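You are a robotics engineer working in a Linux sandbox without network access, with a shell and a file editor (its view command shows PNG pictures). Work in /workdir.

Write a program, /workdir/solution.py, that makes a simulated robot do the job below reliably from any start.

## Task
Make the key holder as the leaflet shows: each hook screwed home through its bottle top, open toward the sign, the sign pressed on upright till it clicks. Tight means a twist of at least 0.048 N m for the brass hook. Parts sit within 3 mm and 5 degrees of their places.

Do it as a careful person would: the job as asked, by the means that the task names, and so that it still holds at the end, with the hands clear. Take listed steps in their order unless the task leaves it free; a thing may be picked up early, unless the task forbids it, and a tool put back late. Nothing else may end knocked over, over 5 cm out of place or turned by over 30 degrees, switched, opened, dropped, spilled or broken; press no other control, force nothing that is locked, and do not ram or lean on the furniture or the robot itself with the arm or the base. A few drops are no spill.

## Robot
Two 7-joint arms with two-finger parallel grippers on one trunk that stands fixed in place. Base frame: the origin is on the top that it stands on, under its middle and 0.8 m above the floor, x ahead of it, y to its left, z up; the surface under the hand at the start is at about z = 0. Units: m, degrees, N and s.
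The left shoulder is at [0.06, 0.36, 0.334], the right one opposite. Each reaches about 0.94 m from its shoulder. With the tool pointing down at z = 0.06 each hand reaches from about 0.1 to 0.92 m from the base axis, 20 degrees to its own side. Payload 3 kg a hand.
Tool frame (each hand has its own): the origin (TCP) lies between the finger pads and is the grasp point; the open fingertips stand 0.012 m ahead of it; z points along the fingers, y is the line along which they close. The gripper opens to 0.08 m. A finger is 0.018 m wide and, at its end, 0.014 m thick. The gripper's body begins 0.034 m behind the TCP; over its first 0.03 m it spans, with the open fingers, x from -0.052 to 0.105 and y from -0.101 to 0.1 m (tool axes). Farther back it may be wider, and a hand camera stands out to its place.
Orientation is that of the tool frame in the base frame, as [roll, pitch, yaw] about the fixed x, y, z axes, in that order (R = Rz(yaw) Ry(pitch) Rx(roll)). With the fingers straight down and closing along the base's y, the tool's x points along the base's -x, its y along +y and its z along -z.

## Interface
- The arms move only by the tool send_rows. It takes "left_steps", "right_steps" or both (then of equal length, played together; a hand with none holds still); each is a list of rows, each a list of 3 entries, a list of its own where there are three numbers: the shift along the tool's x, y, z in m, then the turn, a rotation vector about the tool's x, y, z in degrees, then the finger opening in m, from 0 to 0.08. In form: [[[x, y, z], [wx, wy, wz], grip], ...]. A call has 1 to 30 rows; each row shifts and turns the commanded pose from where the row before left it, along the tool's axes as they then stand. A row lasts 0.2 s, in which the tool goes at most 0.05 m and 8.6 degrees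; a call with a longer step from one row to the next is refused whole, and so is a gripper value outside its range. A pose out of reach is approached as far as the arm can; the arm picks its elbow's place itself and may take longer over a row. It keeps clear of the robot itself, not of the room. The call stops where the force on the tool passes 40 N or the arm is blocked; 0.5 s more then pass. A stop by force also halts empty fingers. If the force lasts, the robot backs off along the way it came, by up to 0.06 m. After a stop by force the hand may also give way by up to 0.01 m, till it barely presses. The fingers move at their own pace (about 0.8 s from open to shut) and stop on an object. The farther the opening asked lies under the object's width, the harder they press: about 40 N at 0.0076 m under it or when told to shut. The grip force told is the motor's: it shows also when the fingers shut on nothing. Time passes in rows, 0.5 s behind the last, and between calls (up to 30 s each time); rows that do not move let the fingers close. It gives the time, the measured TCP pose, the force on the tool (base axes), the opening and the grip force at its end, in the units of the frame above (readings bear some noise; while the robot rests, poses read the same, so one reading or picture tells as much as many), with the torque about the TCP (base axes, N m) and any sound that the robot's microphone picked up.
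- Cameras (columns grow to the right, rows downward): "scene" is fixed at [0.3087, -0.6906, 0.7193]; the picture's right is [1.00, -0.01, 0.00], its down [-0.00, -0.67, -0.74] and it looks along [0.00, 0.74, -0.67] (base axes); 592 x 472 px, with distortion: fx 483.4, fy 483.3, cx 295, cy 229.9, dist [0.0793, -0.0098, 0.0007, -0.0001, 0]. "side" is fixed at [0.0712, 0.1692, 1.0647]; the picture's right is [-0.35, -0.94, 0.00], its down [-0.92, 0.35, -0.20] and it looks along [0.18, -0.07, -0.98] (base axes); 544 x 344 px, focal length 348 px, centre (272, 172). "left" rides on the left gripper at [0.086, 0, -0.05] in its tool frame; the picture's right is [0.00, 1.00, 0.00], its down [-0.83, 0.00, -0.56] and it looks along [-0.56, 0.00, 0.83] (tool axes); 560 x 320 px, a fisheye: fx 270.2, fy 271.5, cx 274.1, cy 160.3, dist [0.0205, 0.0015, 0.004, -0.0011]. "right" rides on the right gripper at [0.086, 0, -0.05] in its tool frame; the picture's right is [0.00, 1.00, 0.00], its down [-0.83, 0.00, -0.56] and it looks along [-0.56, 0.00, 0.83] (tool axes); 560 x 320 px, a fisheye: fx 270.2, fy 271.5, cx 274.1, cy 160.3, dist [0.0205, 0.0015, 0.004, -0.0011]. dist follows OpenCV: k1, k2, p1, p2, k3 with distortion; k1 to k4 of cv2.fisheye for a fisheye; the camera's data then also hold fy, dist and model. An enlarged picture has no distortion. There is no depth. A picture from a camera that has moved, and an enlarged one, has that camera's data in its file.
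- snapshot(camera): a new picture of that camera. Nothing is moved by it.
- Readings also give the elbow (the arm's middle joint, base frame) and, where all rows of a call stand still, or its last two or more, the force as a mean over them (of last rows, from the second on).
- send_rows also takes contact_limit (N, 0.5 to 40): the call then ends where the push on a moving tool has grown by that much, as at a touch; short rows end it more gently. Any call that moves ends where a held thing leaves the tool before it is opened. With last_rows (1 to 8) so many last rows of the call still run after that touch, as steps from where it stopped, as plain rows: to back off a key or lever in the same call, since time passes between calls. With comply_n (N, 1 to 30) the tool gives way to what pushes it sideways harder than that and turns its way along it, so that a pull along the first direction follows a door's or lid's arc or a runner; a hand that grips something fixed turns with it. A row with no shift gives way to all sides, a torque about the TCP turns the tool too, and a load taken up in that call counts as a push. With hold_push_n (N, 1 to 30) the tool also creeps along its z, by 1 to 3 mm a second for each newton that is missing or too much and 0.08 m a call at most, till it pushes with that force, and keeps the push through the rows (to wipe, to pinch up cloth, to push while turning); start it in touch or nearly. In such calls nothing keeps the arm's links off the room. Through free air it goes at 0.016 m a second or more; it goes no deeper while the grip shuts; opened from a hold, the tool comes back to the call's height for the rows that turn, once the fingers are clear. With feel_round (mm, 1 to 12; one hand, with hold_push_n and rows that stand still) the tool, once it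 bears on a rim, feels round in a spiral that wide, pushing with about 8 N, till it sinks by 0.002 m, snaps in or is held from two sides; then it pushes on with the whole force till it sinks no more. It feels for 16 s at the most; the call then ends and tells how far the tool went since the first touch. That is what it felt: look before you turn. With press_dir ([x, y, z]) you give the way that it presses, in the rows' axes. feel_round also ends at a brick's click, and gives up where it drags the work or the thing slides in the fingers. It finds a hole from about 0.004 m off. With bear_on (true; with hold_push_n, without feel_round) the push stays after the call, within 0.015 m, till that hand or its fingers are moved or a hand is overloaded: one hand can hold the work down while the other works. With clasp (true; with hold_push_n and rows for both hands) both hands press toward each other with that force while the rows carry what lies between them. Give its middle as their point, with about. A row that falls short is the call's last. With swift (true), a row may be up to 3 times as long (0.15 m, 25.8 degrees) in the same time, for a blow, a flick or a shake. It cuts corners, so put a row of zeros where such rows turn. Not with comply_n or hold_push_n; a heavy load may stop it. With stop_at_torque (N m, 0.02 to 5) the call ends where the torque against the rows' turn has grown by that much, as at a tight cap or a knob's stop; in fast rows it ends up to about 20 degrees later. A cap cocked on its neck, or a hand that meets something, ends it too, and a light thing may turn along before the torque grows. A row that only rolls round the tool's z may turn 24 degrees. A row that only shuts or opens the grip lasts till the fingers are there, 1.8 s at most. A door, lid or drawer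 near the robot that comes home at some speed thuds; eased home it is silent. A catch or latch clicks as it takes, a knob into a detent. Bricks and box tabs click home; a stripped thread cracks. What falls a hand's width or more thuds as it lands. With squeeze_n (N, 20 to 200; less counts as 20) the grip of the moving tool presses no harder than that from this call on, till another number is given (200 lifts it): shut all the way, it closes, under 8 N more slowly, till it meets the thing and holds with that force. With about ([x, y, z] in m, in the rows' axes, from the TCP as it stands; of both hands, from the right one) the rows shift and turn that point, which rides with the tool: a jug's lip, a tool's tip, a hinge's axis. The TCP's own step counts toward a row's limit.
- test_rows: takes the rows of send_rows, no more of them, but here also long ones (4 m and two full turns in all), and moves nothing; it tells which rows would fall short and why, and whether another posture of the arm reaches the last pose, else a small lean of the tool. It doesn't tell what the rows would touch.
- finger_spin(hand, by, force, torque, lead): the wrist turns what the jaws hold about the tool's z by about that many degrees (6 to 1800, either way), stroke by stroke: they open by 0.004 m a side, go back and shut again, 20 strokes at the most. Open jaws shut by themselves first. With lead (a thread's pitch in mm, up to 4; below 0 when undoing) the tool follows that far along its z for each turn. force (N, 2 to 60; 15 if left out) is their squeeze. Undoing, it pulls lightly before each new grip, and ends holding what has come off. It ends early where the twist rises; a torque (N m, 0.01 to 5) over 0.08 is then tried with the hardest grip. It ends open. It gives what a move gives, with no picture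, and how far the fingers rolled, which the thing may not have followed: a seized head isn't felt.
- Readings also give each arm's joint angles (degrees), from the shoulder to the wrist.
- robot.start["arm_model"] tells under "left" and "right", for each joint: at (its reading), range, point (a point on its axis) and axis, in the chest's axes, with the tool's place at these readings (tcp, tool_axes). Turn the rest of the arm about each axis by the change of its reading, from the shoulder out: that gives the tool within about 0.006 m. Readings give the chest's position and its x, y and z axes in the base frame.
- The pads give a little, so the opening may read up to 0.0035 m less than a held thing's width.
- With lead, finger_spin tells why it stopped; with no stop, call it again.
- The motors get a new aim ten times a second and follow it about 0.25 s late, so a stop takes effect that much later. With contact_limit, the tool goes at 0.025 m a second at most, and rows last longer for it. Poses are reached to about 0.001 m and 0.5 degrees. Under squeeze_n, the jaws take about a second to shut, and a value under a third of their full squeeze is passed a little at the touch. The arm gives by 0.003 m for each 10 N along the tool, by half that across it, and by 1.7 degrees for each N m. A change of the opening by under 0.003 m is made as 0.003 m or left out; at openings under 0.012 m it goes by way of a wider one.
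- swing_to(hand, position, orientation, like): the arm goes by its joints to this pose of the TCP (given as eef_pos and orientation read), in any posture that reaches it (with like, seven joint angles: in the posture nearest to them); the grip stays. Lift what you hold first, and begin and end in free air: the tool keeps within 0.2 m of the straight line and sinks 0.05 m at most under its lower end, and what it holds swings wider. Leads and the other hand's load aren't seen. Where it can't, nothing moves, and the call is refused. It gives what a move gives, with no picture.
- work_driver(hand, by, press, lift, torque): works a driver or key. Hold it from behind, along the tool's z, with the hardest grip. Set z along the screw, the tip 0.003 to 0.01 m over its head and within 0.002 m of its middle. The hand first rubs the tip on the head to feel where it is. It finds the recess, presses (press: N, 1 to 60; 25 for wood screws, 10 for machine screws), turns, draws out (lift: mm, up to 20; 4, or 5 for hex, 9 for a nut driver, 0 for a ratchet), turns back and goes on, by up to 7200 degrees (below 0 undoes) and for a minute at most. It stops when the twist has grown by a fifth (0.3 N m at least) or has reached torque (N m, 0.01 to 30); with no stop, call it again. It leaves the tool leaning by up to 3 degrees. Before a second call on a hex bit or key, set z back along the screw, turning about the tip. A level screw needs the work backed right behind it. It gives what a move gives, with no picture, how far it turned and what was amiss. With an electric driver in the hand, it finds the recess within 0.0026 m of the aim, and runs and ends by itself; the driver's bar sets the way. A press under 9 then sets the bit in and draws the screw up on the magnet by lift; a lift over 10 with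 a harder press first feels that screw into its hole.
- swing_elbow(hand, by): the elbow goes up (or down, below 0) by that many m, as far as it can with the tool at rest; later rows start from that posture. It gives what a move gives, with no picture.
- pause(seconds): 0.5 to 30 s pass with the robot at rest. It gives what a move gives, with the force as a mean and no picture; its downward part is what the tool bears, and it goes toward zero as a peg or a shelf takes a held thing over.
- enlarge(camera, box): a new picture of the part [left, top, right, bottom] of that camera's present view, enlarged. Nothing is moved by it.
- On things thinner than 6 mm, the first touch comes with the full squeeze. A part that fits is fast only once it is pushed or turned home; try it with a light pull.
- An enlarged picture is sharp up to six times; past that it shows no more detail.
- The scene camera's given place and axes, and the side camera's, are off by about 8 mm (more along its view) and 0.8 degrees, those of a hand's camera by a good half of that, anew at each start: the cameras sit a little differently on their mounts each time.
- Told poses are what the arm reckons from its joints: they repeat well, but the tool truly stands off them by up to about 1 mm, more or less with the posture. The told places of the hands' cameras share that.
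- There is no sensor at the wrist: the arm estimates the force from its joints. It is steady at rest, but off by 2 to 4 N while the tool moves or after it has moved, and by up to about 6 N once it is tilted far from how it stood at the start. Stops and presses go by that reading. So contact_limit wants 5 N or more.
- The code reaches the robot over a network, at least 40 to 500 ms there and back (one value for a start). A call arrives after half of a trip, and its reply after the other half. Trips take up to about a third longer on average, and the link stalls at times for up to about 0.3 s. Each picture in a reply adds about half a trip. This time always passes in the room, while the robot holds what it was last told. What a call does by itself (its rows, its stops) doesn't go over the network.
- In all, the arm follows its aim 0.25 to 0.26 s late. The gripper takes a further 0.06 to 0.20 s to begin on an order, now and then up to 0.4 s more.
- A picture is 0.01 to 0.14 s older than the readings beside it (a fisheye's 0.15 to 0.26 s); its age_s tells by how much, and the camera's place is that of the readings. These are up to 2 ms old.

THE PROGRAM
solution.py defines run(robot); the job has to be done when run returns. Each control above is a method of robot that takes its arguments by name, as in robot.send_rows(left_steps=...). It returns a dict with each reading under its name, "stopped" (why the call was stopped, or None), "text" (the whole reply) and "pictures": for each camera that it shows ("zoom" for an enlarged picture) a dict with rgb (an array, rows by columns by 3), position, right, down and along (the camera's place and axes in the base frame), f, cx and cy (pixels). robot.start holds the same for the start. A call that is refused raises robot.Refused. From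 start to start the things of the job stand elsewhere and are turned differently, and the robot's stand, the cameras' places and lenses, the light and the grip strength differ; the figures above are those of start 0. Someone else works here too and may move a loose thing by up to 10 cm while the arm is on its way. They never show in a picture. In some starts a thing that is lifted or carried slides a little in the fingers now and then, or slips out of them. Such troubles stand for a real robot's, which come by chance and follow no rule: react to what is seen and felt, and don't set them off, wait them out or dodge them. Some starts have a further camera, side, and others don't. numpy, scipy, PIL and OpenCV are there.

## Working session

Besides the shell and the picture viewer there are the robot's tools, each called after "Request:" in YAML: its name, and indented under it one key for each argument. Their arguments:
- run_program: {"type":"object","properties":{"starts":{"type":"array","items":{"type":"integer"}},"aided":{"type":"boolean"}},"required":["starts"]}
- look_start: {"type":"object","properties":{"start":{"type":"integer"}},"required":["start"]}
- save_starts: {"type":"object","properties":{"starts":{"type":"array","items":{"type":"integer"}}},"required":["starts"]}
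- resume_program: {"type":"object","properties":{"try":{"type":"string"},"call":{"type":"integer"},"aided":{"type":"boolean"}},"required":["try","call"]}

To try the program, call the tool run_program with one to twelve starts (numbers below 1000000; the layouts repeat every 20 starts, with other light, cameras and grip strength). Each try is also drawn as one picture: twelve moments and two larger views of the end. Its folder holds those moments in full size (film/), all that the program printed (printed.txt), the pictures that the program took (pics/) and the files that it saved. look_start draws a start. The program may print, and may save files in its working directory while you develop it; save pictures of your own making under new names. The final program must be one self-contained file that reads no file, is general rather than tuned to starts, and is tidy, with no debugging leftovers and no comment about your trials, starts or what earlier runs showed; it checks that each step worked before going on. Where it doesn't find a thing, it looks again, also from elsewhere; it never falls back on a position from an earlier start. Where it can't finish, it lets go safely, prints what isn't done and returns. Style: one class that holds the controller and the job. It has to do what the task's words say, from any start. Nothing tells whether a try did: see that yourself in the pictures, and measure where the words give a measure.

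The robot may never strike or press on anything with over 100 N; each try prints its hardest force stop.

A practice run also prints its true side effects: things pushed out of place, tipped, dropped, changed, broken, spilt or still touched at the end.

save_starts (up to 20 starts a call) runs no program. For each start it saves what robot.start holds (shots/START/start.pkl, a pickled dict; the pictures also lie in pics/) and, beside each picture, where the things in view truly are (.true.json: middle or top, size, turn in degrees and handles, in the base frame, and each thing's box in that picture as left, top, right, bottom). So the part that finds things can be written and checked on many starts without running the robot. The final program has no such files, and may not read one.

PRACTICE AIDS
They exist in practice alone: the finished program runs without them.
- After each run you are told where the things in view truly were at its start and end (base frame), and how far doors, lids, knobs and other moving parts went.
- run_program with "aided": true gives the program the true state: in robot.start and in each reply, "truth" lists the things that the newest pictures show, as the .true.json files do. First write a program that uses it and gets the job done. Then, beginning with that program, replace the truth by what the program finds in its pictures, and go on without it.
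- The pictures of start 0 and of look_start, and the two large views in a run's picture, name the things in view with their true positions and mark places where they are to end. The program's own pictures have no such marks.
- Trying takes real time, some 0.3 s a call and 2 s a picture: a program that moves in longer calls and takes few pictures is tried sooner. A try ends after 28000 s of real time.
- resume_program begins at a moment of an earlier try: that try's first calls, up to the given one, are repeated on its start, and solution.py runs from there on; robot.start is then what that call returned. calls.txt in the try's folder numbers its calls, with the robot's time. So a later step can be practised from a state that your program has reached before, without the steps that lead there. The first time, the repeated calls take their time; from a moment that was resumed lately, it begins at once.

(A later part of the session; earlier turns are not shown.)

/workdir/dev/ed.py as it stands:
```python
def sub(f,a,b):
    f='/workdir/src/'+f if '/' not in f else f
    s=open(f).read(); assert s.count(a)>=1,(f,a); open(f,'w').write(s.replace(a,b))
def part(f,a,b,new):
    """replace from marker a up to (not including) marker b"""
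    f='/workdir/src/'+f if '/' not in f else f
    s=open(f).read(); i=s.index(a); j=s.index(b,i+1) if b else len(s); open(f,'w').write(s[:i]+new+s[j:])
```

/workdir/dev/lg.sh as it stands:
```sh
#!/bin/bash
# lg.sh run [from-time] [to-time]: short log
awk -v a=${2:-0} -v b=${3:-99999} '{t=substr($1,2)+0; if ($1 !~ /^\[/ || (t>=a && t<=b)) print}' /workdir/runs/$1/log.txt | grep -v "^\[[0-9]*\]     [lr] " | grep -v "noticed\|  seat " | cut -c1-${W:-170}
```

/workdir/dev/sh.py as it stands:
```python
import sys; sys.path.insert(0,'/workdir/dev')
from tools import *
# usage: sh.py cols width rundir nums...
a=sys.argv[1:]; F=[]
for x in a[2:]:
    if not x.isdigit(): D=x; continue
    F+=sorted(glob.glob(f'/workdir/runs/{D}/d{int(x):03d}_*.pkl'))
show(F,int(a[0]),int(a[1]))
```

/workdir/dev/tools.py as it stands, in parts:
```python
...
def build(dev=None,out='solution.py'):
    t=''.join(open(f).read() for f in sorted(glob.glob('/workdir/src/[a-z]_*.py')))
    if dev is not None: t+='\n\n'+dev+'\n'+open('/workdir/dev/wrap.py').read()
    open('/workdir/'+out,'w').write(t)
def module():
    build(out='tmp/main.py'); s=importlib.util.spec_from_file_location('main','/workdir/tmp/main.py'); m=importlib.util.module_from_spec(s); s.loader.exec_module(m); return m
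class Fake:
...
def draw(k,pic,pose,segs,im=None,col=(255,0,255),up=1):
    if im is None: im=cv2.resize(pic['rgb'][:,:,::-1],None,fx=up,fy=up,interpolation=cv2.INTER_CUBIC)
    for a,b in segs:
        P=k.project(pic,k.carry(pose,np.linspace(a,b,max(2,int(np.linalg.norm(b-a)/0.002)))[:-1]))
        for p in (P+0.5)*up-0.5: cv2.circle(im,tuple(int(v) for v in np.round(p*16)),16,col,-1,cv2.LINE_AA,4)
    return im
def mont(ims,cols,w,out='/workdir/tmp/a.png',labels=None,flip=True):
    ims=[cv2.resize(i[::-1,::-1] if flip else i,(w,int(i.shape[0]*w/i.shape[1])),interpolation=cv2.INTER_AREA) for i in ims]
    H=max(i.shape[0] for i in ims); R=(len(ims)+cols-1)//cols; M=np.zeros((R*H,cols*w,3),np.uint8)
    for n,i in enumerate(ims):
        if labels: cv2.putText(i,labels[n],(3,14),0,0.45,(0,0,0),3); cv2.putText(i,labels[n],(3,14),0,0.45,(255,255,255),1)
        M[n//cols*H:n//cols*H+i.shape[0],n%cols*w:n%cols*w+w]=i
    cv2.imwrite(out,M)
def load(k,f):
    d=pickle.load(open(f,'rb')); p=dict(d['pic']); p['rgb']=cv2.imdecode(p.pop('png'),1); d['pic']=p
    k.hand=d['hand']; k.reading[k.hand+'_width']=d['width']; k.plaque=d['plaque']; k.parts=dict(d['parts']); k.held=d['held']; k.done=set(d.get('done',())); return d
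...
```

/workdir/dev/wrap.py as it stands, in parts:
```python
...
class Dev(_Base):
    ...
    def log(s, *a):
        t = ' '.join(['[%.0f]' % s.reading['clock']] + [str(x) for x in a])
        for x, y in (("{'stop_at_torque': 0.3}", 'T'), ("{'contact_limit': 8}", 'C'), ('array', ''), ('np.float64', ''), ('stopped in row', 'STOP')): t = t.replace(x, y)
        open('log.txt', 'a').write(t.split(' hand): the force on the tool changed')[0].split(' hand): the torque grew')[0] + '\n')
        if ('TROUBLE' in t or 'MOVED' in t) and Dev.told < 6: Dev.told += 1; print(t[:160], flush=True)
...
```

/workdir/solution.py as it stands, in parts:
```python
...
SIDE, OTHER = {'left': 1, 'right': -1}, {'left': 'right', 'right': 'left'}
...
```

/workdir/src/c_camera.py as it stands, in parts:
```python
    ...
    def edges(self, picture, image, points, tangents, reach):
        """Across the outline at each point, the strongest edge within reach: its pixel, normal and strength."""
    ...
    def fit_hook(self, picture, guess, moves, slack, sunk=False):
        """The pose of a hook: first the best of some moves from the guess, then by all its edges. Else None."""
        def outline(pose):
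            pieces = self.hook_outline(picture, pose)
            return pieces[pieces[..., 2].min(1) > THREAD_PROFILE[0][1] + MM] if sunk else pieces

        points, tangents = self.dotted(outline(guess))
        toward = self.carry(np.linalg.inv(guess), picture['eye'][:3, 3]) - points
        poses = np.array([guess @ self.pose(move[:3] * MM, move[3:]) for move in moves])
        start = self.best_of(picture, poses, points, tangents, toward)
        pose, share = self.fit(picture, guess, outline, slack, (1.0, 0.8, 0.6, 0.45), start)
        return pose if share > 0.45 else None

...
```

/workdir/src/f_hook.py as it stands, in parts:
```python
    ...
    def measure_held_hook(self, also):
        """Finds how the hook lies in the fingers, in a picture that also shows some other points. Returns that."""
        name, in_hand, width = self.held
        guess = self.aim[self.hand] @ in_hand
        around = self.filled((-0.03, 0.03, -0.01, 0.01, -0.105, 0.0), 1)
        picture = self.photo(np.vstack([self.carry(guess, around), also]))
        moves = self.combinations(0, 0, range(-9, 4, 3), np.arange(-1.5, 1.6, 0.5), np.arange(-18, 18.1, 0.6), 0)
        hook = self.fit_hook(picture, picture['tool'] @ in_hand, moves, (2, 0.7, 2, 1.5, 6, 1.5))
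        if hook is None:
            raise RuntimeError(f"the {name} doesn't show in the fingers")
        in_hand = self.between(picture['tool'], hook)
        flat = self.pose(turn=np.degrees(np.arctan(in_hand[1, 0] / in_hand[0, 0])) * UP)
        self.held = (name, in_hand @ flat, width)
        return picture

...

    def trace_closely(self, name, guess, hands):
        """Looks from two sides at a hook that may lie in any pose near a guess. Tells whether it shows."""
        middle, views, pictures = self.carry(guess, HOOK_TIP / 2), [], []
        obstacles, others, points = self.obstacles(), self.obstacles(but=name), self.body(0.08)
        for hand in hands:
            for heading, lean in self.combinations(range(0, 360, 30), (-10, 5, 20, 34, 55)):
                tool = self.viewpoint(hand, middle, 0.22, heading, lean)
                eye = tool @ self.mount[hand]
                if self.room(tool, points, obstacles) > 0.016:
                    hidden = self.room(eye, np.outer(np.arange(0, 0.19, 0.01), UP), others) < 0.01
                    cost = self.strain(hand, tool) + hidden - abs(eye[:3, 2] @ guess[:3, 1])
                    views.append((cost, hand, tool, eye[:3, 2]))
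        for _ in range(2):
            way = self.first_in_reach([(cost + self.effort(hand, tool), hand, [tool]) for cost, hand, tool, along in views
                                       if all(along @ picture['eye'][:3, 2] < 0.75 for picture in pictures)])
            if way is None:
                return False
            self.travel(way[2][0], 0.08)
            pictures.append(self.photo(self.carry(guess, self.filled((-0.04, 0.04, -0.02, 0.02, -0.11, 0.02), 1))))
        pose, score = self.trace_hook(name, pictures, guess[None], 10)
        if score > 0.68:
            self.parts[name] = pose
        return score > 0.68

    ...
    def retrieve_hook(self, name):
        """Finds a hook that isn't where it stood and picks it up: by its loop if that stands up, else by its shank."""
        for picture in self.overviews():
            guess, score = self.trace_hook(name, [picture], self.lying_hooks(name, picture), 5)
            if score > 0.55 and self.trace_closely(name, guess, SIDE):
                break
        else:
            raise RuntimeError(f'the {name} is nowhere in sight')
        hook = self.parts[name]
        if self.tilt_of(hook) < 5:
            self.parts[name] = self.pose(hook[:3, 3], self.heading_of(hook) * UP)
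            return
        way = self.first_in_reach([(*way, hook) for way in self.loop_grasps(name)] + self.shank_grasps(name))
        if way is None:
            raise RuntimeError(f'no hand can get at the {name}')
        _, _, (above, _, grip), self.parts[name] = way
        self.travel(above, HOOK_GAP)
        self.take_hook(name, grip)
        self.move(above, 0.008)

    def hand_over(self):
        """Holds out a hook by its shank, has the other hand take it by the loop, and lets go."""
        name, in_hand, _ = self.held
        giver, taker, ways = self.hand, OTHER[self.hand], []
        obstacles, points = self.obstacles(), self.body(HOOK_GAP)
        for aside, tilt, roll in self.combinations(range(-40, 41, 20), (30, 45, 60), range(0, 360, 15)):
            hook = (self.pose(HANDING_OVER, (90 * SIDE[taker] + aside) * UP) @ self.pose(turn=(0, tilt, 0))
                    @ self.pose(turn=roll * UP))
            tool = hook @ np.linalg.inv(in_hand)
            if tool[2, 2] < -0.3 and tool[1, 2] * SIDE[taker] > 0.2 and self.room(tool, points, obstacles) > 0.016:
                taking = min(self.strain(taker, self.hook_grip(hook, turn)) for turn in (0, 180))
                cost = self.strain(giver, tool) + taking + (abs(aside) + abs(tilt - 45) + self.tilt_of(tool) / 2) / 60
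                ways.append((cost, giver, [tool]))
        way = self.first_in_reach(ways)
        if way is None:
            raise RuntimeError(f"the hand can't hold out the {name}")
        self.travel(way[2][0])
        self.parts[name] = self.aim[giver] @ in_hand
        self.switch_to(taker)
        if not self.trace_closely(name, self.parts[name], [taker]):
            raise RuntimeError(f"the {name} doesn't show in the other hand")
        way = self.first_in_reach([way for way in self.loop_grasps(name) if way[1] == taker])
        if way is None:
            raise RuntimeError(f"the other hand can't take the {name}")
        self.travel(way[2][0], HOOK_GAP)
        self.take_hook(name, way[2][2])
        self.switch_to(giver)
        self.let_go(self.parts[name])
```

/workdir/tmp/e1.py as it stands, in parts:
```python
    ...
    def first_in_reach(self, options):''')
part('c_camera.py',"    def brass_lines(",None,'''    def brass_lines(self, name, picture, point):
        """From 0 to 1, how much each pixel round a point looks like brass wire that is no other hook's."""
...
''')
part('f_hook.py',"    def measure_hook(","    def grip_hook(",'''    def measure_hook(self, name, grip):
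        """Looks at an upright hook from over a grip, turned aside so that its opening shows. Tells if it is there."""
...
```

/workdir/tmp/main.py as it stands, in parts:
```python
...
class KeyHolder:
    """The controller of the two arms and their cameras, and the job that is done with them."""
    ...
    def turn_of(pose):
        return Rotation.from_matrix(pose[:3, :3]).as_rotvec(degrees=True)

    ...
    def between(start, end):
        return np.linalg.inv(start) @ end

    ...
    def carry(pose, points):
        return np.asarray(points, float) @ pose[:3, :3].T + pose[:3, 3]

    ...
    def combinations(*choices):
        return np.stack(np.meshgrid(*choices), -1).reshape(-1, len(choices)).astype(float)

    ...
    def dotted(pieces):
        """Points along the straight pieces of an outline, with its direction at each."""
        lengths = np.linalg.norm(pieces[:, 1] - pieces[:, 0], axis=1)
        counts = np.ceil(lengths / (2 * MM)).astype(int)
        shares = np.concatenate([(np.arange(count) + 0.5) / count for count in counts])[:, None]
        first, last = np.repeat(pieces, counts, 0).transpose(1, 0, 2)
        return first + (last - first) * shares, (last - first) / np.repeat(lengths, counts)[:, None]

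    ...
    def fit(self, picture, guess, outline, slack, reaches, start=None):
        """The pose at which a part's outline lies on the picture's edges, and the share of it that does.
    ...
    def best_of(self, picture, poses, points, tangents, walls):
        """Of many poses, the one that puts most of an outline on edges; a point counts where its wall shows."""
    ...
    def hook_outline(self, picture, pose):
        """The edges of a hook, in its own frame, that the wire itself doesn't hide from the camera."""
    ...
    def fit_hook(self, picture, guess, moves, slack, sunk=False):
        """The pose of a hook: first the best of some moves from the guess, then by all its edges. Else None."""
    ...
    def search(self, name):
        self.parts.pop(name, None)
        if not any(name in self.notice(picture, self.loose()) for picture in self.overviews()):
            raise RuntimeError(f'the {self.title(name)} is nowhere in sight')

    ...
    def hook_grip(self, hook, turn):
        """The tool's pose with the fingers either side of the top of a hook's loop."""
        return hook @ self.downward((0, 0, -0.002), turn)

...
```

View /workdir/tmp/a.png

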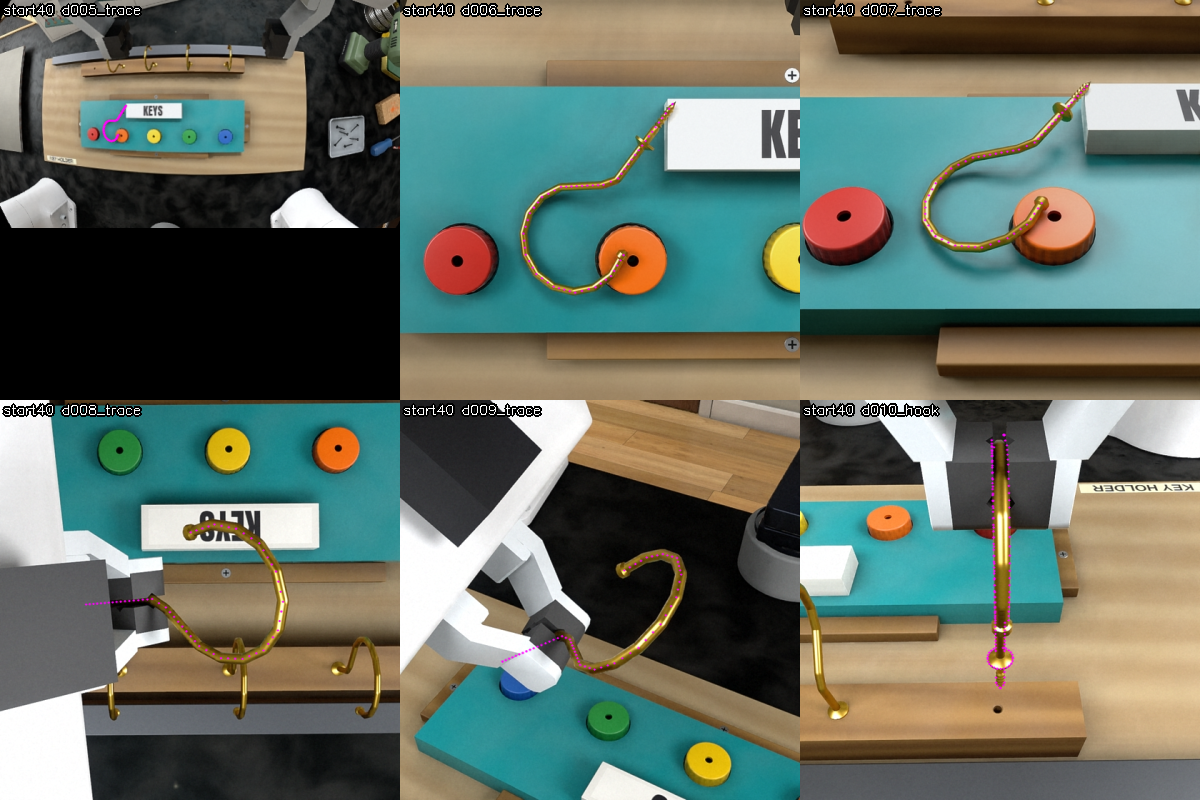

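```bash
cd /workdir && python3 - <<'EOF'
import sys; sys.path.insert(0,'/workdir/dev')
from ed import *
sub('f_hook.py','''    def trace_closely(self, name, guess, hands):
        """Looks from two sides at a hook that may lie in any pose near a guess. Tells whether it shows."""''','''    def trace_closely(self, name, guess, hands, enough):
        """Looks from two sides at a hook that may lie in any pose near a guess. Tells whether enough of it shows."""''')
sub('f_hook.py','''        if score > 0.68:
            self.parts[name] = pose
        return score > 0.68''','''        if score > enough:
            self.parts[name] = pose
        return score > enough''')
sub('f_hook.py','self.trace_closely(name, guess, SIDE)','self.trace_closely(name, guess, SIDE, 0.68)')
sub('f_hook.py','self.trace_closely(name, self.parts[name], [taker])','self.trace_closely(name, self.parts[name], [taker], 0.5)')
EOF
python3 dev/tools.py "SLIPS={'red':0.2,'orange':0.9,'yellow':0.0,'green':0.7,'blue':0.45}; FULL=0; GOES_=4
$(cat tmp/s_slip.py)" 024_start40 195 && python3 -c "import ast;ast.parse(open('solution.py').read())" && echo OK
```

```text
OK
```

Request:
resume_program:
  try: "024_start40"
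  call: 195
  aided: true

```text
start 40: the program ran to its end; ended at 969 s after 363 calls; force stops 0; side effects: none; picture: runs/028_start40/film.png
truly, at the start (base frame, m): drilled red top middle [0.417, 0.331, 0.015], turned 70.0 degrees; drilled orange top middle [0.335, 0.367, 0.012], turned -54.0 degrees; drilled yellow top middle [0.199, 0.3, 0.015], turned -75.0 degrees; drilled green top middle [0.202, 0.217, 0.015], turned 52.0 degrees; drilled blue top middle [0.329, 0.286, 0.015], turned 120.0 degrees; brass hook middle [0.425, 0.16, 0.061], turned -90.0 degrees; brass hook middle [0.425, 0.085, 0.061], turned -90.0 degrees; brass hook middle [0.425, 0.01, 0.061], turned -90.0 degrees; brass hook middle [0.425, -0.065, 0.061], turned -90.0 degrees; brass hook middle [0.425, -0.14, 0.061], turned -90.0 degrees; white sign middle [0.27, -0.3, 0.016], turned -152.0 degrees; key holder leaflet middle [0.661, 0.158, 0.133], turned -78.0 degrees; key holder board middle [0.33, 0.01, 0.017], turned -90.0 degrees; teal plaque middle [0.295, 0.01, 0.022], turned -90.0 degrees; wooden hanger middle [0.668, 0.649, 0.006], turned -88.0 degrees; silver top board middle [0.36, 0.645, 0.024], turned -89.0 degrees
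truly, at the end (base frame, m): drilled red top middle [0.273, 0.161, 0.029], turned 69.0 degrees; drilled orange top middle [0.274, 0.085, 0.029], turned -162.0 degrees; drilled yellow top middle [0.274, 0.011, 0.029], turned -90.0 degrees; drilled green top middle [0.275, -0.064, 0.029], turned 33.0 degrees; drilled blue top middle [0.274, -0.139, 0.029], turned 105.0 degrees; brass hook middle [0.274, 0.161, 0.063], turned -90.0 degrees; brass hook middle [0.425, 0.085, 0.061], turned -105.0 degrees; brass hook middle [0.425, 0.01, 0.061], turned -91.0 degrees; brass hook middle [0.077, 0.019, 0.004], turned 132.0 degrees; brass hook middle [0.416, -0.128, 0.035], turned -40.0 degrees; white sign middle [0.328, 0.011, 0.034], turned -90.0 degrees; bit holder middle [0.57, -0.551, 0.189], turned to 0.0 degrees (shut 0.0, open 360.0); direction switch middle [0.483, -0.509, 0.16], slid to 0.0 (shut 0.0, open 0.008); cordless screwdriver middle [0.488, -0.507, 0.13], turned -28.0 degrees; screwdriver trigger middle [0.498, -0.512, 0.14], slid to -0.0 (shut 0.0, open 0.008); silver top board middle [0.36, 0.645, 0.024], turned -89.0 degrees
truly, parts that move: bit holder turns from 0 (shut) to 360 (open) degrees: 0 at the start, 0 to 0 on the way, 0 at the end; direction switch slides from 0 (shut) to 8 (open) mm: 0 at the start, 0 to 0 on the way, 0 at the end; screwdriver trigger slides from 0 (shut) to 8 (open) mm: -0 at the start, -0 to -0 on the way, -0 at the end
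[724] TROUBLE RuntimeError('no hand can get at the green hook')
[750] TROUBLE RuntimeError('no hand can get at the green hook')
[774] TROUBLE RuntimeError('no hand can get at the green hook')
[798] TROUBLE RuntimeError('no hand can get at the green hook')
[954] TROUBLE RuntimeError("the blue hook doesn't go back into the rack")
```

```bash
cd /workdir && grep -v " [TC] at " runs/028_start40/log.txt | cut -c1-200 | head -120
```

```text
[291] == drop red 0.2
[302]  #1 hook  (([-1. ,  0.4,  0.5]), ([0.3, 0.7, 0.1]), 'tip', ([423.3, 160.9,  11.3]), 'yaw -0.2') share 0.92 ([0.425, 0.16, 0.061], -90.0, 0)
[308]  took red hook right tool tilt 0 hd -0 tcp in hook [ 1. -0. -2.] rel 0 w 0.003
[312] truth []
[312] == fix_hook red hook call 205
[314]  #2 hook  (([0.4, 0. , 0.1]), ([ 0.3,  0.8, -0.4]), 'tip', ([423.5, 160.9,  11.4]), 'yaw -0.6') share 0.91 ([0.425, 0.16, 0.061], -90.0, 0)
[320]  took red hook right tool tilt 0 hd -1 tcp in hook [-0. -0. -1.] rel 0 w 0.003
[324]  #3 hook held (([ 0.2, -0.2,  0.7]), ([-0.1,  0.6, -0.2]), 'tip', ([272.4, 125.8,  49.2]), 'yaw -0.6') share 0.83 ([0.274, 0.126, 0.098], -90.0, 0)
[324]  #4 top red held [273.  160.9  28.6] tilt 0.7 err [ 0.  -0.1 -0.4] ttilt 0 share 0.81 slid [-0.5  0.1 -0. ]
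[459]  #5 hook  (([0.9, 1.2, 0.4]), ([ 0.4, -0.1, -0.7]), 'tip', ([274. , 162.8,  13.2]), 'yaw -1.0') share 0.91 ([0.274, 0.161, 0.063], -90.0, 0)
[459] == -> True
[459] == drop orange 0.9
[463]  #6 hook  (([-0.7,  0.6,  0.6]), ([0.3, 0.7, 0.2]), 'tip', ([423.2,  86.1,  11.4]), 'yaw -0.1') share 0.93 ([0.425, 0.085, 0.061], -90.0, 0)
[469]  took orange hook right tool tilt 0 hd -0 tcp in hook [ 0.  0. -2.] rel 0 w 0.003
[474] truth [([0.241, -0.033, 0.027], 101, 6.0)]
[474] == fix_hook orange hook call 270
[476]  #7 hook  None share 0.08 ([0.425, 0.01, 0.061], -90.0, 0)
[478]  #8 hook  None share 0.09 ([0.425, 0.01, 0.061], -90.0, 0)
[482]  #9 hook  None share 0.05 ([0.425, 0.01, 0.061], -90.0, 0)
[489]  #[10] trace [238.  -29.3  17.2] tilt 104 score 0.79 ([0.241, -0.033, 0.027], 101) 
[495]  #[11, 12] trace [241.2 -31.8  26.8] tilt 101 score 0.92 ([0.241, -0.033, 0.027], 101) ('moved', ([-7.,  9., -6.]), ([-2., -2., -2.]))
[513]  took orange hook right tool tilt 0 hd -65 tcp in hook [ -5.   9. -65.] rel 79 w 0.003
[515] == -> False
[515] == park call 292
[515]  -- put_away
[518]   refused 3 of 44 ['l [ 0.39  -0.034  0.363] t20 [  0.54 232.66]', 'l [ 0.389 -0.029  0.363] t20 [  0.5  261.47]'] 
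[530]  #[13, 14] trace [381.4 -32.5 226.4] tilt 42 score 0.73 ([0.38, -0.033, 0.228], 43) ('moved', ([ 1.,  2., -1.]), ([-4.,  2., -4.]))
[539]  took orange hook left tool tilt 42 hd 167 tcp in hook [ 0.  1. -2.] rel 0 w 0.003
[550]  #15 hook held (([ 0.2, -0.1, -0.4]), ([ 2.1, -0.7,  1.4]), 'tip', ([427.3,  88.1,  50.7]), 'yaw 0.8') share 0.95 ([0.426, 0.086, 0.101], -91.0, 2)
[566] == -> True
[566] == drop yellow 0.0
[571]  #16 hook  (([ 0.7,  1.4, -0.3]), ([-0.5, -0.5,  0.5]), 'tip', ([426.2,  10.5,  10.5]), 'yaw 0.2') share 0.88 ([0.425, 0.01, 0.061], -90.0, 0)
[577]  took yellow hook left tool tilt 0 hd -180 tcp in hook [-0.  1. -2.] rel 0 w 0.003
[581] truth [([0.407, 0.042, 0.033], 118, 161.0)]
[581] == fix_hook yellow hook call 331
[583]  #17 hook  None share 0.06 ([0.407, 0.042, 0.033], 161.0, 118)
[585]  #18 hook  None share 0.13 ([0.407, 0.042, 0.033], 161.0, 118)
[589]  #19 hook  None share 0.13 ([0.407, 0.042, 0.033], 161.0, 118)
[592]  #[20] trace [411.3  40.2  21.3] tilt 95 score 0.77 ([0.407, 0.042, 0.033], 118) 
[599]  #[21, 22] trace [407.6  43.1  32.6] tilt 119 score 0.89 ([0.407, 0.042, 0.033], 118) ('moved', ([ 0.,  8., -1.]), ([-24.,  -2.,  -5.]))
[618]  took yellow hook left tool tilt 0 hd -41 tcp in hook [ -1.  -3. -91.] rel 59 w 0.0023
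[620] == -> False
[620] == park call 353
[620]  -- put_away
[635]  #[23, 24] trace [383.6  38.6 239.2] tilt 56 score 0.86 ([0.384, 0.039, 0.239], 57) ('moved', ([-0., -6.,  2.]), ([ 4.,  1., -7.]))
[647]  took yellow hook right tool tilt 56 hd -22 tcp in hook [-0.  1. -1.] rel 0 w 0.0034
[659]  #25 hook held (([-0.3,  1.3,  0.6]), ([-0.6, -0.7, -0.9]), 'tip', ([426.6,  10.8,  51.7]), 'yaw -0.8') share 0.91 ([0.425, 0.01, 0.101], -90.0, 1)
[672] == -> True
[672] == drop green 0.7
[677]  #26 hook  (([ 0.9,  1.3, -0.6]), ([-0.6, -0.5,  0.4]), 'tip', ([426.1, -64.7,  10.2]), 'yaw 0.1') share 0.88 ([0.425, -0.065, 0.061], -90.0, 0)
[683]  took green hook left tool tilt 0 hd -180 tcp in hook [ 1. -1. -2.] rel 0 w 0.003
[688] truth [([0.077, 0.019, 0.007], 91, -136.0)]
[688] == fix_hook green hook call 388
[690]  #27 hook  None share 0.09 ([0.425, 0.01, 0.061], -91.0, 0)
[692]  #28 hook  None share 0.09 ([0.425, 0.01, 0.061], -91.0, 0)
[696]  #29 hook  None share 0.03 ([0.425, 0.01, 0.061], -91.0, 0)
[700]  #[30] trace [84.  20.7  7.4] tilt 80 score 0.88 ([0.077, 0.019, 0.004], 92) 
[704]   refused 0 of 26 [] FAILED
[707]  #[31] trace [82.4 22.9  5.4] tilt 83 score 0.87 ([0.077, 0.019, 0.004], 92) 
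[724]  #[32, 33] trace [77.9 19.2  3.9] tilt 91 score 0.91 ([0.077, 0.019, 0.004], 92) ('moved', ([-11.,  -7.,  -4.]), ([ 7., -7., -0.]))
[724]   refused 0 of 0 [] FAILED
[724] TROUBLE RuntimeError('no hand can get at the green hook')
[724] == -> False
[724] == fix_hook green hook call 409
[732]  #[34] trace [80.7 18.7 10.4] tilt 90 score 0.92 ([0.077, 0.019, 0.004], 92) 
[737]   refused 0 of 26 [] FAILED
[740]  #[35] trace [83.7 13.1 13. ] tilt 88 score 0.93 ([0.077, 0.019, 0.004], 92) 
[750]  #[36, 37] trace [76.1 19.7  2.3] tilt 90 score 0.93 ([0.077, 0.019, 0.004], 92) ('moved', ([  3., -12., -10.]), ([2., 2., 0.]))
[750]   refused 0 of 0 [] FAILED
[750] TROUBLE RuntimeError('no hand can get at the green hook')
[750] == -> False
[750] == fix_hook green hook call 422
[757]  #[38] trace [79.9 19.   8.9] tilt 89 score 0.92 ([0.077, 0.019, 0.004], 92) 
[761]   refused 0 of 26 [] FAILED
[765]  #[39] trace [84.7 12.2 13.8] tilt 87 score 0.92 ([0.077, 0.019, 0.004], 92) 
[774]  #[40, 41] trace [76.1 19.8  2.1] tilt 90 score 0.93 ([0.077, 0.019, 0.004], 92) ('moved', ([  4., -14., -12.]), ([4., 3., 0.]))
[774]   refused 0 of 0 [] FAILED
[774] TROUBLE RuntimeError('no hand can get at the green hook')
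[774] == -> False
[774] == fix_hook green hook call 435
[781]  #[42] trace [83.4 17.5 12.8] tilt 86 score 0.92 ([0.077, 0.019, 0.004], 92) 
[785]   refused 0 of 26 [] FAILED
[789]  #[43] trace [84.2 12.8 13.3] tilt 87 score 0.92 ([0.077, 0.019, 0.004], 92) 
[798]  #[44, 45] trace [76.2 20.   2.5] tilt 90 score 0.93 ([0.077, 0.019, 0.004], 92) ('moved', ([  4., -13., -11.]), ([ 3.,  2., -0.]))
[798]   refused 0 of 0 [] FAILED
[798] TROUBLE RuntimeError('no hand can get at the green hook')
[798] == -> False
[798] == drop blue 0.45
[811]  #46 hook  (([ 2.1,  1.4, -0.5]), ([-0.6, -0.5,  0.5]), 'tip', ([ 426.9, -139.6,   10.3]), 'yaw 0.2') share 0.88 ([0.425, -0.14, 0.061], -90.0, 0)
[817]  took blue hook left tool tilt 0 hd -180 tcp in hook [-0. -1. -2.] rel 0 w 0.003
[821] truth [([0.077, 0.019, 0.004], 92, 132.0), ([0.356, -0.096, 0.029], 90, 4.0)]
[821] == fix_hook blue hook call 458
[823]  #47 hook  None share 0.07 ([0.356, -0.096, 0.029], 4.0, 90)
[826]  #48 hook  None share 0.16 ([0.356, -0.096, 0.029], 4.0, 90)
[830]  #49 hook  None share 0.07 ([0.356, -0.096, 0.029], 4.0, 90)
[834]  #[50] trace [357.3 -94.4  30.1] tilt 89 score 0.81 ([0.356, -0.096, 0.029], 90) 
[840]  #[51, 52] trace [356.6 -95.5  27.1] tilt 89 score 0.91 ([0.356, -0.096, 0.029], 90) ('moved', ([-2.,  3.,  1.]), ([ 0., -1., -0.]))
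[857]  took blue hook left tool tilt 0 hd 3 tcp in hook [ -0.  -6. -62.] rel 89 w 0.003
[859] == -> False
[859] == park call 480
[859]  -- put_away
[872]  #[53, 54] trace [380.3  35.3 228.6] tilt 47 score 0.70 ([0.379, 0.033, 0.229], 46) ('moved', ([ 4., -1., -1.]), ([-2.,  5.,  0.]))
[883]  took blue hook right tool tilt 47 hd -3 tcp in hook [-1. -0. -2.] rel 0 w 0.003
[896]  #55 hook held (([0.2, 0.9, 1.7]), ([ 1.2, -2.4, -0.1]), 'tip', ([ 428.8, -137.2,   53.3]), 'yaw -0.4') share 0.85 ([0.426, -0.139, 0.103], -90.0, 3)
[954] TROUBLE RuntimeError("the blue hook doesn't go back into the rack")
[954]  -- put_away
[956]  #56 hook held (([-2.8,  0.1, -0.1]), ([ -1.7, -13. ,   1.2]), 'tip', ([ 442. , -142.8,   52.5]), 'yaw 0.8') share 0.64 ([0.418, -0.144, 0.101], -90.0, 7)
[969] == -> True
[969] == park call 558
[969] == -> True
```

```bash
cd /workdir && bash dev/lg.sh 028_start40 880 969 | cut -c1-200; bash dev/lg.sh 028_start40 545 566 | cut -c1-200; bash dev/lg.sh 028_start40 655 672 | cut -c1-200; python3 dev/sh.py 4 360 028_start40 15 25 55 56
```

```text
[883]  took blue hook right tool tilt 47 hd -3 tcp in hook [-1. -0. -2.] rel 0 w 0.003
[896]  #55 hook held (([0.2, 0.9, 1.7]), ([ 1.2, -2.4, -0.1]), 'tip', ([ 428.8, -137.2,   53.3]), 'yaw -0.4') share 0.85 ([0.426, -0.139, 0.103], -90.0, 3)
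[954] TROUBLE RuntimeError("the blue hook doesn't go back into the rack")
[954]  -- put_away
[956]  #56 hook held (([-2.8,  0.1, -0.1]), ([ -1.7, -13. ,   1.2]), 'tip', ([ 442. , -142.8,   52.5]), 'yaw 0.8') share 0.64 ([0.418, -0.144, 0.101], -90.0, 7)
[969] == -> True
[969] == park call 558
[969] == -> True
[550]  #15 hook held (([ 0.2, -0.1, -0.4]), ([ 2.1, -0.7,  1.4]), 'tip', ([427.3,  88.1,  50.7]), 'yaw 0.8') share 0.95 ([0.426, 0.086, 0.101], -91.0, 2)
[566] == -> True
[566] == drop yellow 0.0
[659]  #25 hook held (([-0.3,  1.3,  0.6]), ([-0.6, -0.7, -0.9]), 'tip', ([426.6,  10.8,  51.7]), 'yaw -0.8') share 0.91 ([0.425, 0.01, 0.101], -90.0, 1)
[672] == -> True
[672] == drop green 0.7
```

View /workdir/tmp/a.png

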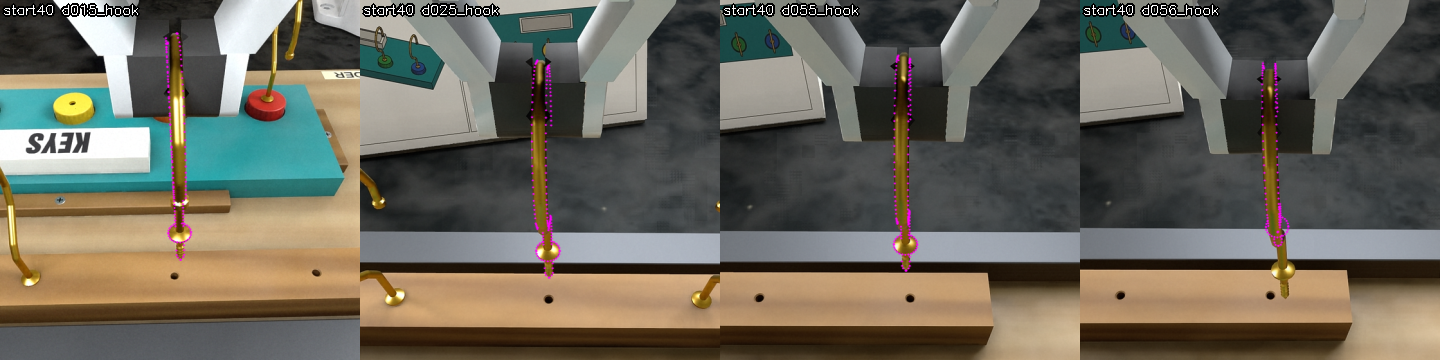

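```bash
cd /workdir && grep " C at " runs/028_start40/log.txt | awk -F'[][]' '($2>548 && $2<566)||($2>657&&$2<672)||$2>894' | cut -c1-150
```

```text
[558]     l 14 C at [425.1  85.8 105.4] off [-0.2  0.2  3.5] F [1.0, -0.5, 0.2] w 0.003 Tz -0.04 hd -0.5 STOP 14 (left
[665]     r 15 C at [425.3  10.2 106.7] off [0.5 0.9 5.2] F [0.2, 1.8, 2.4] w 0.003 Tz 0.11 hd 179.5 STOP 15 (right
[900]     r 14 C at [ 422.6 -140.7  125.1] off [-0.2  0.5 25.1] F [-1.4, 2.1, 3.1] w 0.003 Tz 0.06 hd 179.5 STOP 4 (right
[902]     r 13 C at [ 422.5 -140.2  125. ] off [-0.3  1.  25. ] F [-1.6, 1.9, 0.5] w 0.003 Tz 0.03 hd 179.5 STOP 3 (right
[908]     r 14 C at [ 423.6 -140.9  125.1] off [ 0.8  0.3 25.1] F [-1.0, 2.5, -0.5] w 0.003 Tz 0.1 hd 179.5 STOP 5 (right
[909]     r 13 C at [ 423.3 -140.6  125. ] off [ 0.5  0.6 25. ] F [-0.4, 1.5, 2.3] w 0.003 Tz 0.0 hd 179.5 STOP 4 (right
[915]     r 14 C at [ 424.4 -140.9  124.7] off [ 0.1  0.3 24.7] F [0.8, 2.0, 2.7] w 0.003 Tz 0.03 hd 179.5 STOP 5 (right
[916]     r 13 C at [ 424.6 -140.8  124.7] off [ 0.3  0.4 24.7] F [0.3, 0.6, 0.5] w 0.003 Tz -0.02 hd 179.5 STOP 3 (right
[922]     r 14 C at [ 421.9 -140.8  124.5] off [ 0.6  0.4 24.5] F [1.7, 2.9, 1.1] w 0.003 Tz -0.03 hd 179.7 STOP 5 (right
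[923]     r 13 C at [ 421.8 -140.8  124.5] off [ 0.5  0.4 24.5] F [1.4, 1.1, 1.5] w 0.003 Tz -0.02 hd 179.7 STOP 3 (right
[930]     r 14 C at [ 423.  -139.3  124.4] off [ 0.2  0.4 24.4] F [1.4, 1.3, 0.6] w 0.003 Tz 0.07 hd 179.7 STOP 6 (right
[931]     r 13 C at [ 422.8 -139.8  124.6] off [-0.  -0.1 24.6] F [0.3, 1.2, 3.1] w 0.003 Tz 0.04 hd 179.7 STOP 4 (right
[937]     r 14 C at [ 423.1 -142.2  124.4] off [ 0.3  0.5 24.4] F [1.4, 0.4, 2.2] w 0.003 Tz 0.02 hd 179.3 STOP 4 (right
[938]     r 13 C at [ 423.3 -141.7  124.4] off [ 0.5  1.  24.4] F [-0.3, 0.9, 2.8] w 0.003 Tz 0.02 hd 179.3 STOP 3 (right
[944]     r 14 C at [ 426.2 -140.   124.6] off [ 0.4  1.2 24.6] F [0.3, 0.8, 1.6] w 0.003 Tz 0.04 hd 179.8 STOP 5 (right
[945]     r 13 C at [ 426.1 -140.4  124.7] off [ 0.3  0.8 24.7] F [0.0, 2.3, 1.3] w 0.003 Tz 0.07 hd 179.8 STOP 4 (right
[951]     r 14 C at [ 420.3 -140.3  124.4] off [ 0.5  0.9 24.4] F [1.7, 1.0, 2.6] w 0.003 Tz 0.06 hd 179.8 STOP 5 (right
[953]     r 13 C at [ 420.2 -140.4  124.4] off [ 0.4  0.8 24.4] F [-1.9, 1.0, 2.6] w 0.003 Tz 0.03 hd 179.8 STOP 3 (right
[963]     r 15 C at [ 424.8 -141.2   99.2] off [-0.  -0.  -0.6] F [-1.1, 2.0, 1.2] w 0.003 Tz 0.02 hd 179.6 
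```

```bash
cd /workdir && python3 - <<'EOF'
import re,glob,collections
S=[]
for f in sorted(glob.glob('runs/024_start*/log.txt')):
    for l in open(f):
        m=re.search(r' [lr] (\d+) C at \[.*?\] off \[\s*(\S+)\s+(\S+)\s+(\S+?)\s*\].* w (\S+) ',l)
        if m and float(m[5])<0.006 and float(m[5])>0.002: S.append((round(float(m[4])),'STOP' in l))
print(sorted(collections.Counter(S).items()))
EOF
cat > tmp/t19.py <<'EOF'
import sys,time; sys.path.insert(0,'/workdir/dev')
from tools import *
m=module(); k=m.KeyHolder(Fake()); np.set_printoptions(suppress=True,precision=1)
d=load(k,'/workdir/runs/028_start40/d056_hook.pkl'); p=d['pic']; guess,moves,slack,sunk=d['args']; ims=[];lab=[]
out=lambda pose:k.hook_outline(p,pose)
print('in hand',k.between(p['tool'],guess)[:3,3]*1e3,k.turn_of(k.between(k.hook_grip(guess,180),p['tool'])))
for ry in range(-15,19,3):
    mv=k.combinations((-3,0,3),0,range(-9,4,1),np.arange(-1.5,1.6,.5),np.arange(ry-1.5,ry+1.6,.5),0)
    pts,tan=k.dotted(out(guess)); toward=k.carry(np.linalg.inv(guess),p['eye'][:3,3])-pts
    poses=np.array([guess@k.pose(x[:3]*1e-3,x[3:]) for x in mv]); st=k.best_of(p,poses,pts,tan,toward)
    pose,share=k.fit(p,guess,out,slack,(1,.8,.6,.45),st); b=k.between(guess,pose); s=k.between(guess,st)
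    print(ry,s[:3,3]*1e3,k.turn_of(s),'->',b[:3,3]*1e3,k.turn_of(b),round(share,2),k.carry(pose,(0,0,-0.047))*1e3)
    ims.append(draw(k,p,pose,out(pose))[60:500,200:360].copy()); lab.append(str(ry))
mont(ims,12,130,labels=lab)
EOF
python3 tmp/t19.py
```

```text
[((2, True), 1), ((3, True), 2), ((4, True), 17), ((5, True), 36), ((6, True), 5), ((8, True), 1), ((9, True), 6), ((10, True), 9), ((11, True), 2)]
in hand [-0.9  1.1 -3.7] [1.3 2.4 0. ]
-15 [ 3.  0. -7.] [  0. -15.   0.] -> [-0.7 -0.   0.7] [ -1.5 -12.4   0.5] 0.52 [ 432.6 -141.4  101.8]
-12 [ 0. -0. -6.] [ -1.  -13.5   0. ] -> [-2.4  0.1  0.1] [ -1.7 -11.9   1.1] 0.56 [ 430.5 -141.4  101.1]
-9 [ 3. -0. -4.] [-1.5 -7.5  0. ] -> [-2.7  0.4 -0.5] [-2.4 -9.4  1.8] 0.53 [ 428.3 -141.6  100.2]
-6 [ 3. -0. -4.] [-1.5 -7.5  0. ] -> [-2.7  0.4 -0.5] [-2.4 -9.4  1.8] 0.53 [ 428.3 -141.6  100.2]
-3 [ 3.  0. -2.] [-1.5 -1.5  0. ] -> [-1.3 -0.5  0.9] [-1.2 -3.3  0.5] 0.48 [ 424.7 -141.6  101. ]
0 [ 3.  0. -2.] [-1.5 -1.5  0. ] -> [-1.3 -0.5  0.9] [-1.2 -3.3  0.5] 0.48 [ 424.7 -141.6  101. ]
3 [ 3. -0. -1.] [-1.5  1.5 -0. ] -> [-1.5  0.5  0.7] [-2.4 -1.   1.8] 0.68 [ 422.6 -141.7  100.8]
6 [ 3.  0. -0.] [-1.5  6.   0. ] -> [ 0.3 -0.1  2.3] [-1.9  5.2  0.8] 0.57 [ 419.2 -141.8  102.6]
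9 [ 3. -0.  3.] [-1.5  7.5  0. ] -> [ 1.3 -0.7  3.4] [-1.2  6.9 -0. ] 0.41 [ 419.  -141.7  103.8]
12 [ 3.  0. -0.] [-1.5 10.5  0. ] -> [-1.  -0.1 -0.2] [-1.5  6.7  1.5] 0.3 [ 416.8 -141.5  100.2]
15 [ 3. -0. -4.] [-1. 14.  0.] -> [-1.4  0.6 -1.2] [-1.7 11.6  2.9] 0.35 [ 412.4 -141.1   99.9]
18 [ 3. -0.  2.] [-1.5 16.5  0. ] -> [ 2.8 -0.3  3.6] [-1.9 17.3  0.4] 0.53 [ 412.1 -141.9  105.8]
```

View /workdir/tmp/a.png

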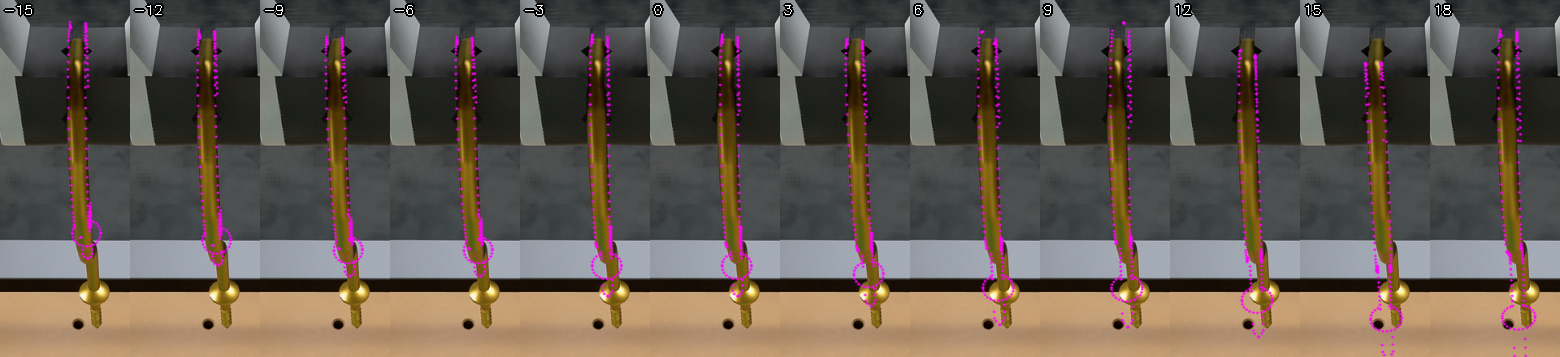

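```bash
cd /workdir && cat > tmp/t20.py <<'EOF'
import sys,time; sys.path.insert(0,'/workdir/dev')
from tools import *
m=module(); k=m.KeyHolder(Fake()); np.set_printoptions(suppress=True,precision=1)
F=sorted(glob.glob('/workdir/runs/02[478]_start*/d*_hook.pkl')); S=[]; T=[]
of=k.fit
def fit(*a,**kw):
    r=of(*a,**kw); k.share=r[1]; return r
k.fit=fit
for f in F:
    d=load(k,f)
    if not d['held']: continue
    p=d['pic']; guess,moves,slack,sunk=d['args']
    a=k.fit_hook(p,guess,moves,slack); sa=k.share
    t0=time.time(); mv=k.combinations(0,0,range(-9,4,3),np.arange(-5,5.1,0.5),np.arange(-18,18.1,0.6),0)
    b=k.fit_hook(p,guess,mv,(2,0.7,2,2.5,6,1.5)); sb=k.share; T.append(time.time()-t0)
    tip=lambda q: k.carry(q,m.HOOK_TIP)*1e3
    S.append(sb); dd=tip(b)-tip(a) if a is not None and b is not None else np.ones(3)*99
    if np.abs(dd).max()>0.4 or sb<0.72: print(f[14:],round(sa,2),round(sb,2),dd,None if b is None else k.turn_of(k.between(guess,b)))
print(len(S),np.percentile(S,[0,5,25,50,95]).round(2).tolist(),np.mean(T))
EOF
python3 tmp/t20.py
```

```text
024_start50/d046_hook.pkl 0.74 0.71 [ 0. -0.  0.] [ 0.4  0.7 -0.5]
024_start51/d065_hook.pkl 0.87 0.65 [ 9.9 -3.6 -0.6] [-1.3 -7.1 -2.4]
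027_start40/d010_hook.pkl 0.95 0.68 [-25.5   3.2   3.1] [ 1.8 17.4 -1.7]
028_start40/d015_hook.pkl 0.95 0.95 [ 0.7 -0.   0.9] [ 2.1 -1.2  1.3]
028_start40/d056_hook.pkl 0.64 0.86 [-28.4  -3.   -0.5] [-3.4  4.7 -0.3]
73 [0.65, 0.76, 0.83, 0.86, 0.96] 0.3639863745806968
```

```bash
cd /workdir && python3 - <<'EOF'
import sys; sys.path.insert(0,'/workdir/dev')
from ed import *
sub('c_camera.py','''        start = self.best_of(picture, poses, points, tangents, toward)
        pose, share = self.fit(picture, guess, outline, slack, (1.0, 0.8, 0.6, 0.45), start)
        return pose if share > 0.45 else None''','''        starts = [self.best_of(picture, batch, points, tangents, toward) for batch in np.array_split(poses, 15)]
        pose, share = max((self.fit(picture, guess, outline, slack, (1.0, 0.8, 0.6, 0.45), start) for start in starts),
                          key=lambda fitted: fitted[1])
        return pose if share > 0.45 else None''')
sub('c_camera.py','"""The pose of a hook: first the best of some moves from the guess, then by all its edges. Else None."""','"""The pose of a hook: first the likeliest moves from the guess, then each by all its edges. Else None."""')
sub('f_hook.py',"np.arange(-1.5, 1.6, 0.5), np.arange(-18, 18.1, 0.6), 0)","np.arange(-5, 5.1, 0.5), np.arange(-18, 18.1, 0.6), 0)")
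sub('f_hook.py',"(2, 0.7, 2, 1.5, 6, 1.5)","(2, 0.7, 2, 2, 6, 1.5)")
EOF
cat > tmp/t20.py <<'EOF'
import sys,time; sys.path.insert(0,'/workdir/dev')
from tools import *
m=module(); k=m.KeyHolder(Fake()); np.set_printoptions(suppress=True,precision=1)
F=sorted(glob.glob('/workdir/runs/02[478]_start*/d*_hook.pkl')); S={0:[],1:[]}; T=[]; D={0:[],1:[]}
of=k.fit
def fit(*a,**kw):
    r=of(*a,**kw); k.shares.append(r[1]); return r
k.fit=fit
for f in F:
    d=load(k,f); held=bool(d['held']); k.shares=[]
    if held!=int(sys.argv[1]): continue
    p=d['pic']; guess,moves,slack,sunk=d['args']; a=d['res']; t0=time.time()
    if held: moves=k.combinations(0,0,range(-9,4,3),np.arange(-5,5.1,0.5),np.arange(-18,18.1,0.6),0); slack=(2,0.7,2,2,6,1.5)
    b=k.fit_hook(p,guess,moves,slack,sunk); sb=max(k.shares); T.append(time.time()-t0)
    tip=lambda q: np.r_[k.carry(q,m.HOOK_TIP)*1e3,np.degrees(np.arctan2(*(guess[:3,:3].T@q[:3,0])[1::-1]))]
    dd=tip(b)-tip(a) if a is not None and b is not None else np.ones(4)*99*((a is None)!=(b is None))
    if b is not None: S[held].append(sb); D[held].append(dd)
    if np.abs(dd[:3]).max()>0.6 or abs(dd[3])>1.5 or 0.3<sb<0.72: print(f[14:],round(sb,2),dd,None if b is None else (k.between(guess,b)[:3,3]*1e3,k.turn_of(k.between(guess,b))))
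for h in S:
    if S[h]: print(len(S[h]),np.percentile(S[h],[0,5,25,50,95]).round(2).tolist(),np.mean(T),np.percentile(np.abs(D[h]),90,axis=0))
EOF
(python3 tmp/t20.py 1 > tmp/o1.txt &) ; sleep 3; python3 tmp/t20.py 0; sleep 5; echo HELD; cat tmp/o1.txt
```

```text
024_start45/d062_hook.pkl 0.71 [-0.7 -0.1  0.  -0.1] (array([-1.9,  0.2,  0.2]), array([0. , 0.4, 0.1]))
024_start47/d063_hook.pkl 0.71 [0. 0. 0. 0.] (array([-0.2,  0.1,  0.3]), array([ 0.2, -0.5,  0.3]))
024_start57/d050_hook.pkl 0.93 [-0.3  0.1  0.4 -1.6] (array([0.8, 0. , 0.4]), array([ 0. , -0.9, -0.6]))
024_start57/d051_hook.pkl 0.74 [-0.  -1.3 -0.1  0.7] (array([-0.4, -0. ,  0. ]), array([-0.8,  0.8,  0.7]))
024_start59/d059_hook.pkl 0.77 [ 0.2  0.7 -0.  -3.6] (array([-1.4, -2.5, -0.1]), array([ 1.4,  0.1, -3.2]))
130 [0.71, 0.75, 0.82, 0.86, 0.93] 0.8983741826024548 [0.1 0.1 0.1 0.1]
HELD
024_start41/d045_hook.pkl 0.85 [-0.5 -0.1 -0.8  1. ] (array([-0.3, -0.2,  0. ]), array([0. , 0.3, 1.8]))
024_start53/d052_hook.pkl 0.85 [-0.5  0.  -0.7  0.1] (array([-0.1, -1. ,  0.1]), array([0.8, 0.6, 0.9]))
028_start40/d056_hook.pkl 0.87 [-28.4  -3.   -0.6  -1.9] (array([-1.5, -0.1,  1.2]), array([-3.4,  4.6, -0.3]))
73 [0.77, 0.81, 0.85, 0.88, 0.97] 1.032842851664922 [0.1 0.  0.1 0.8]
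```

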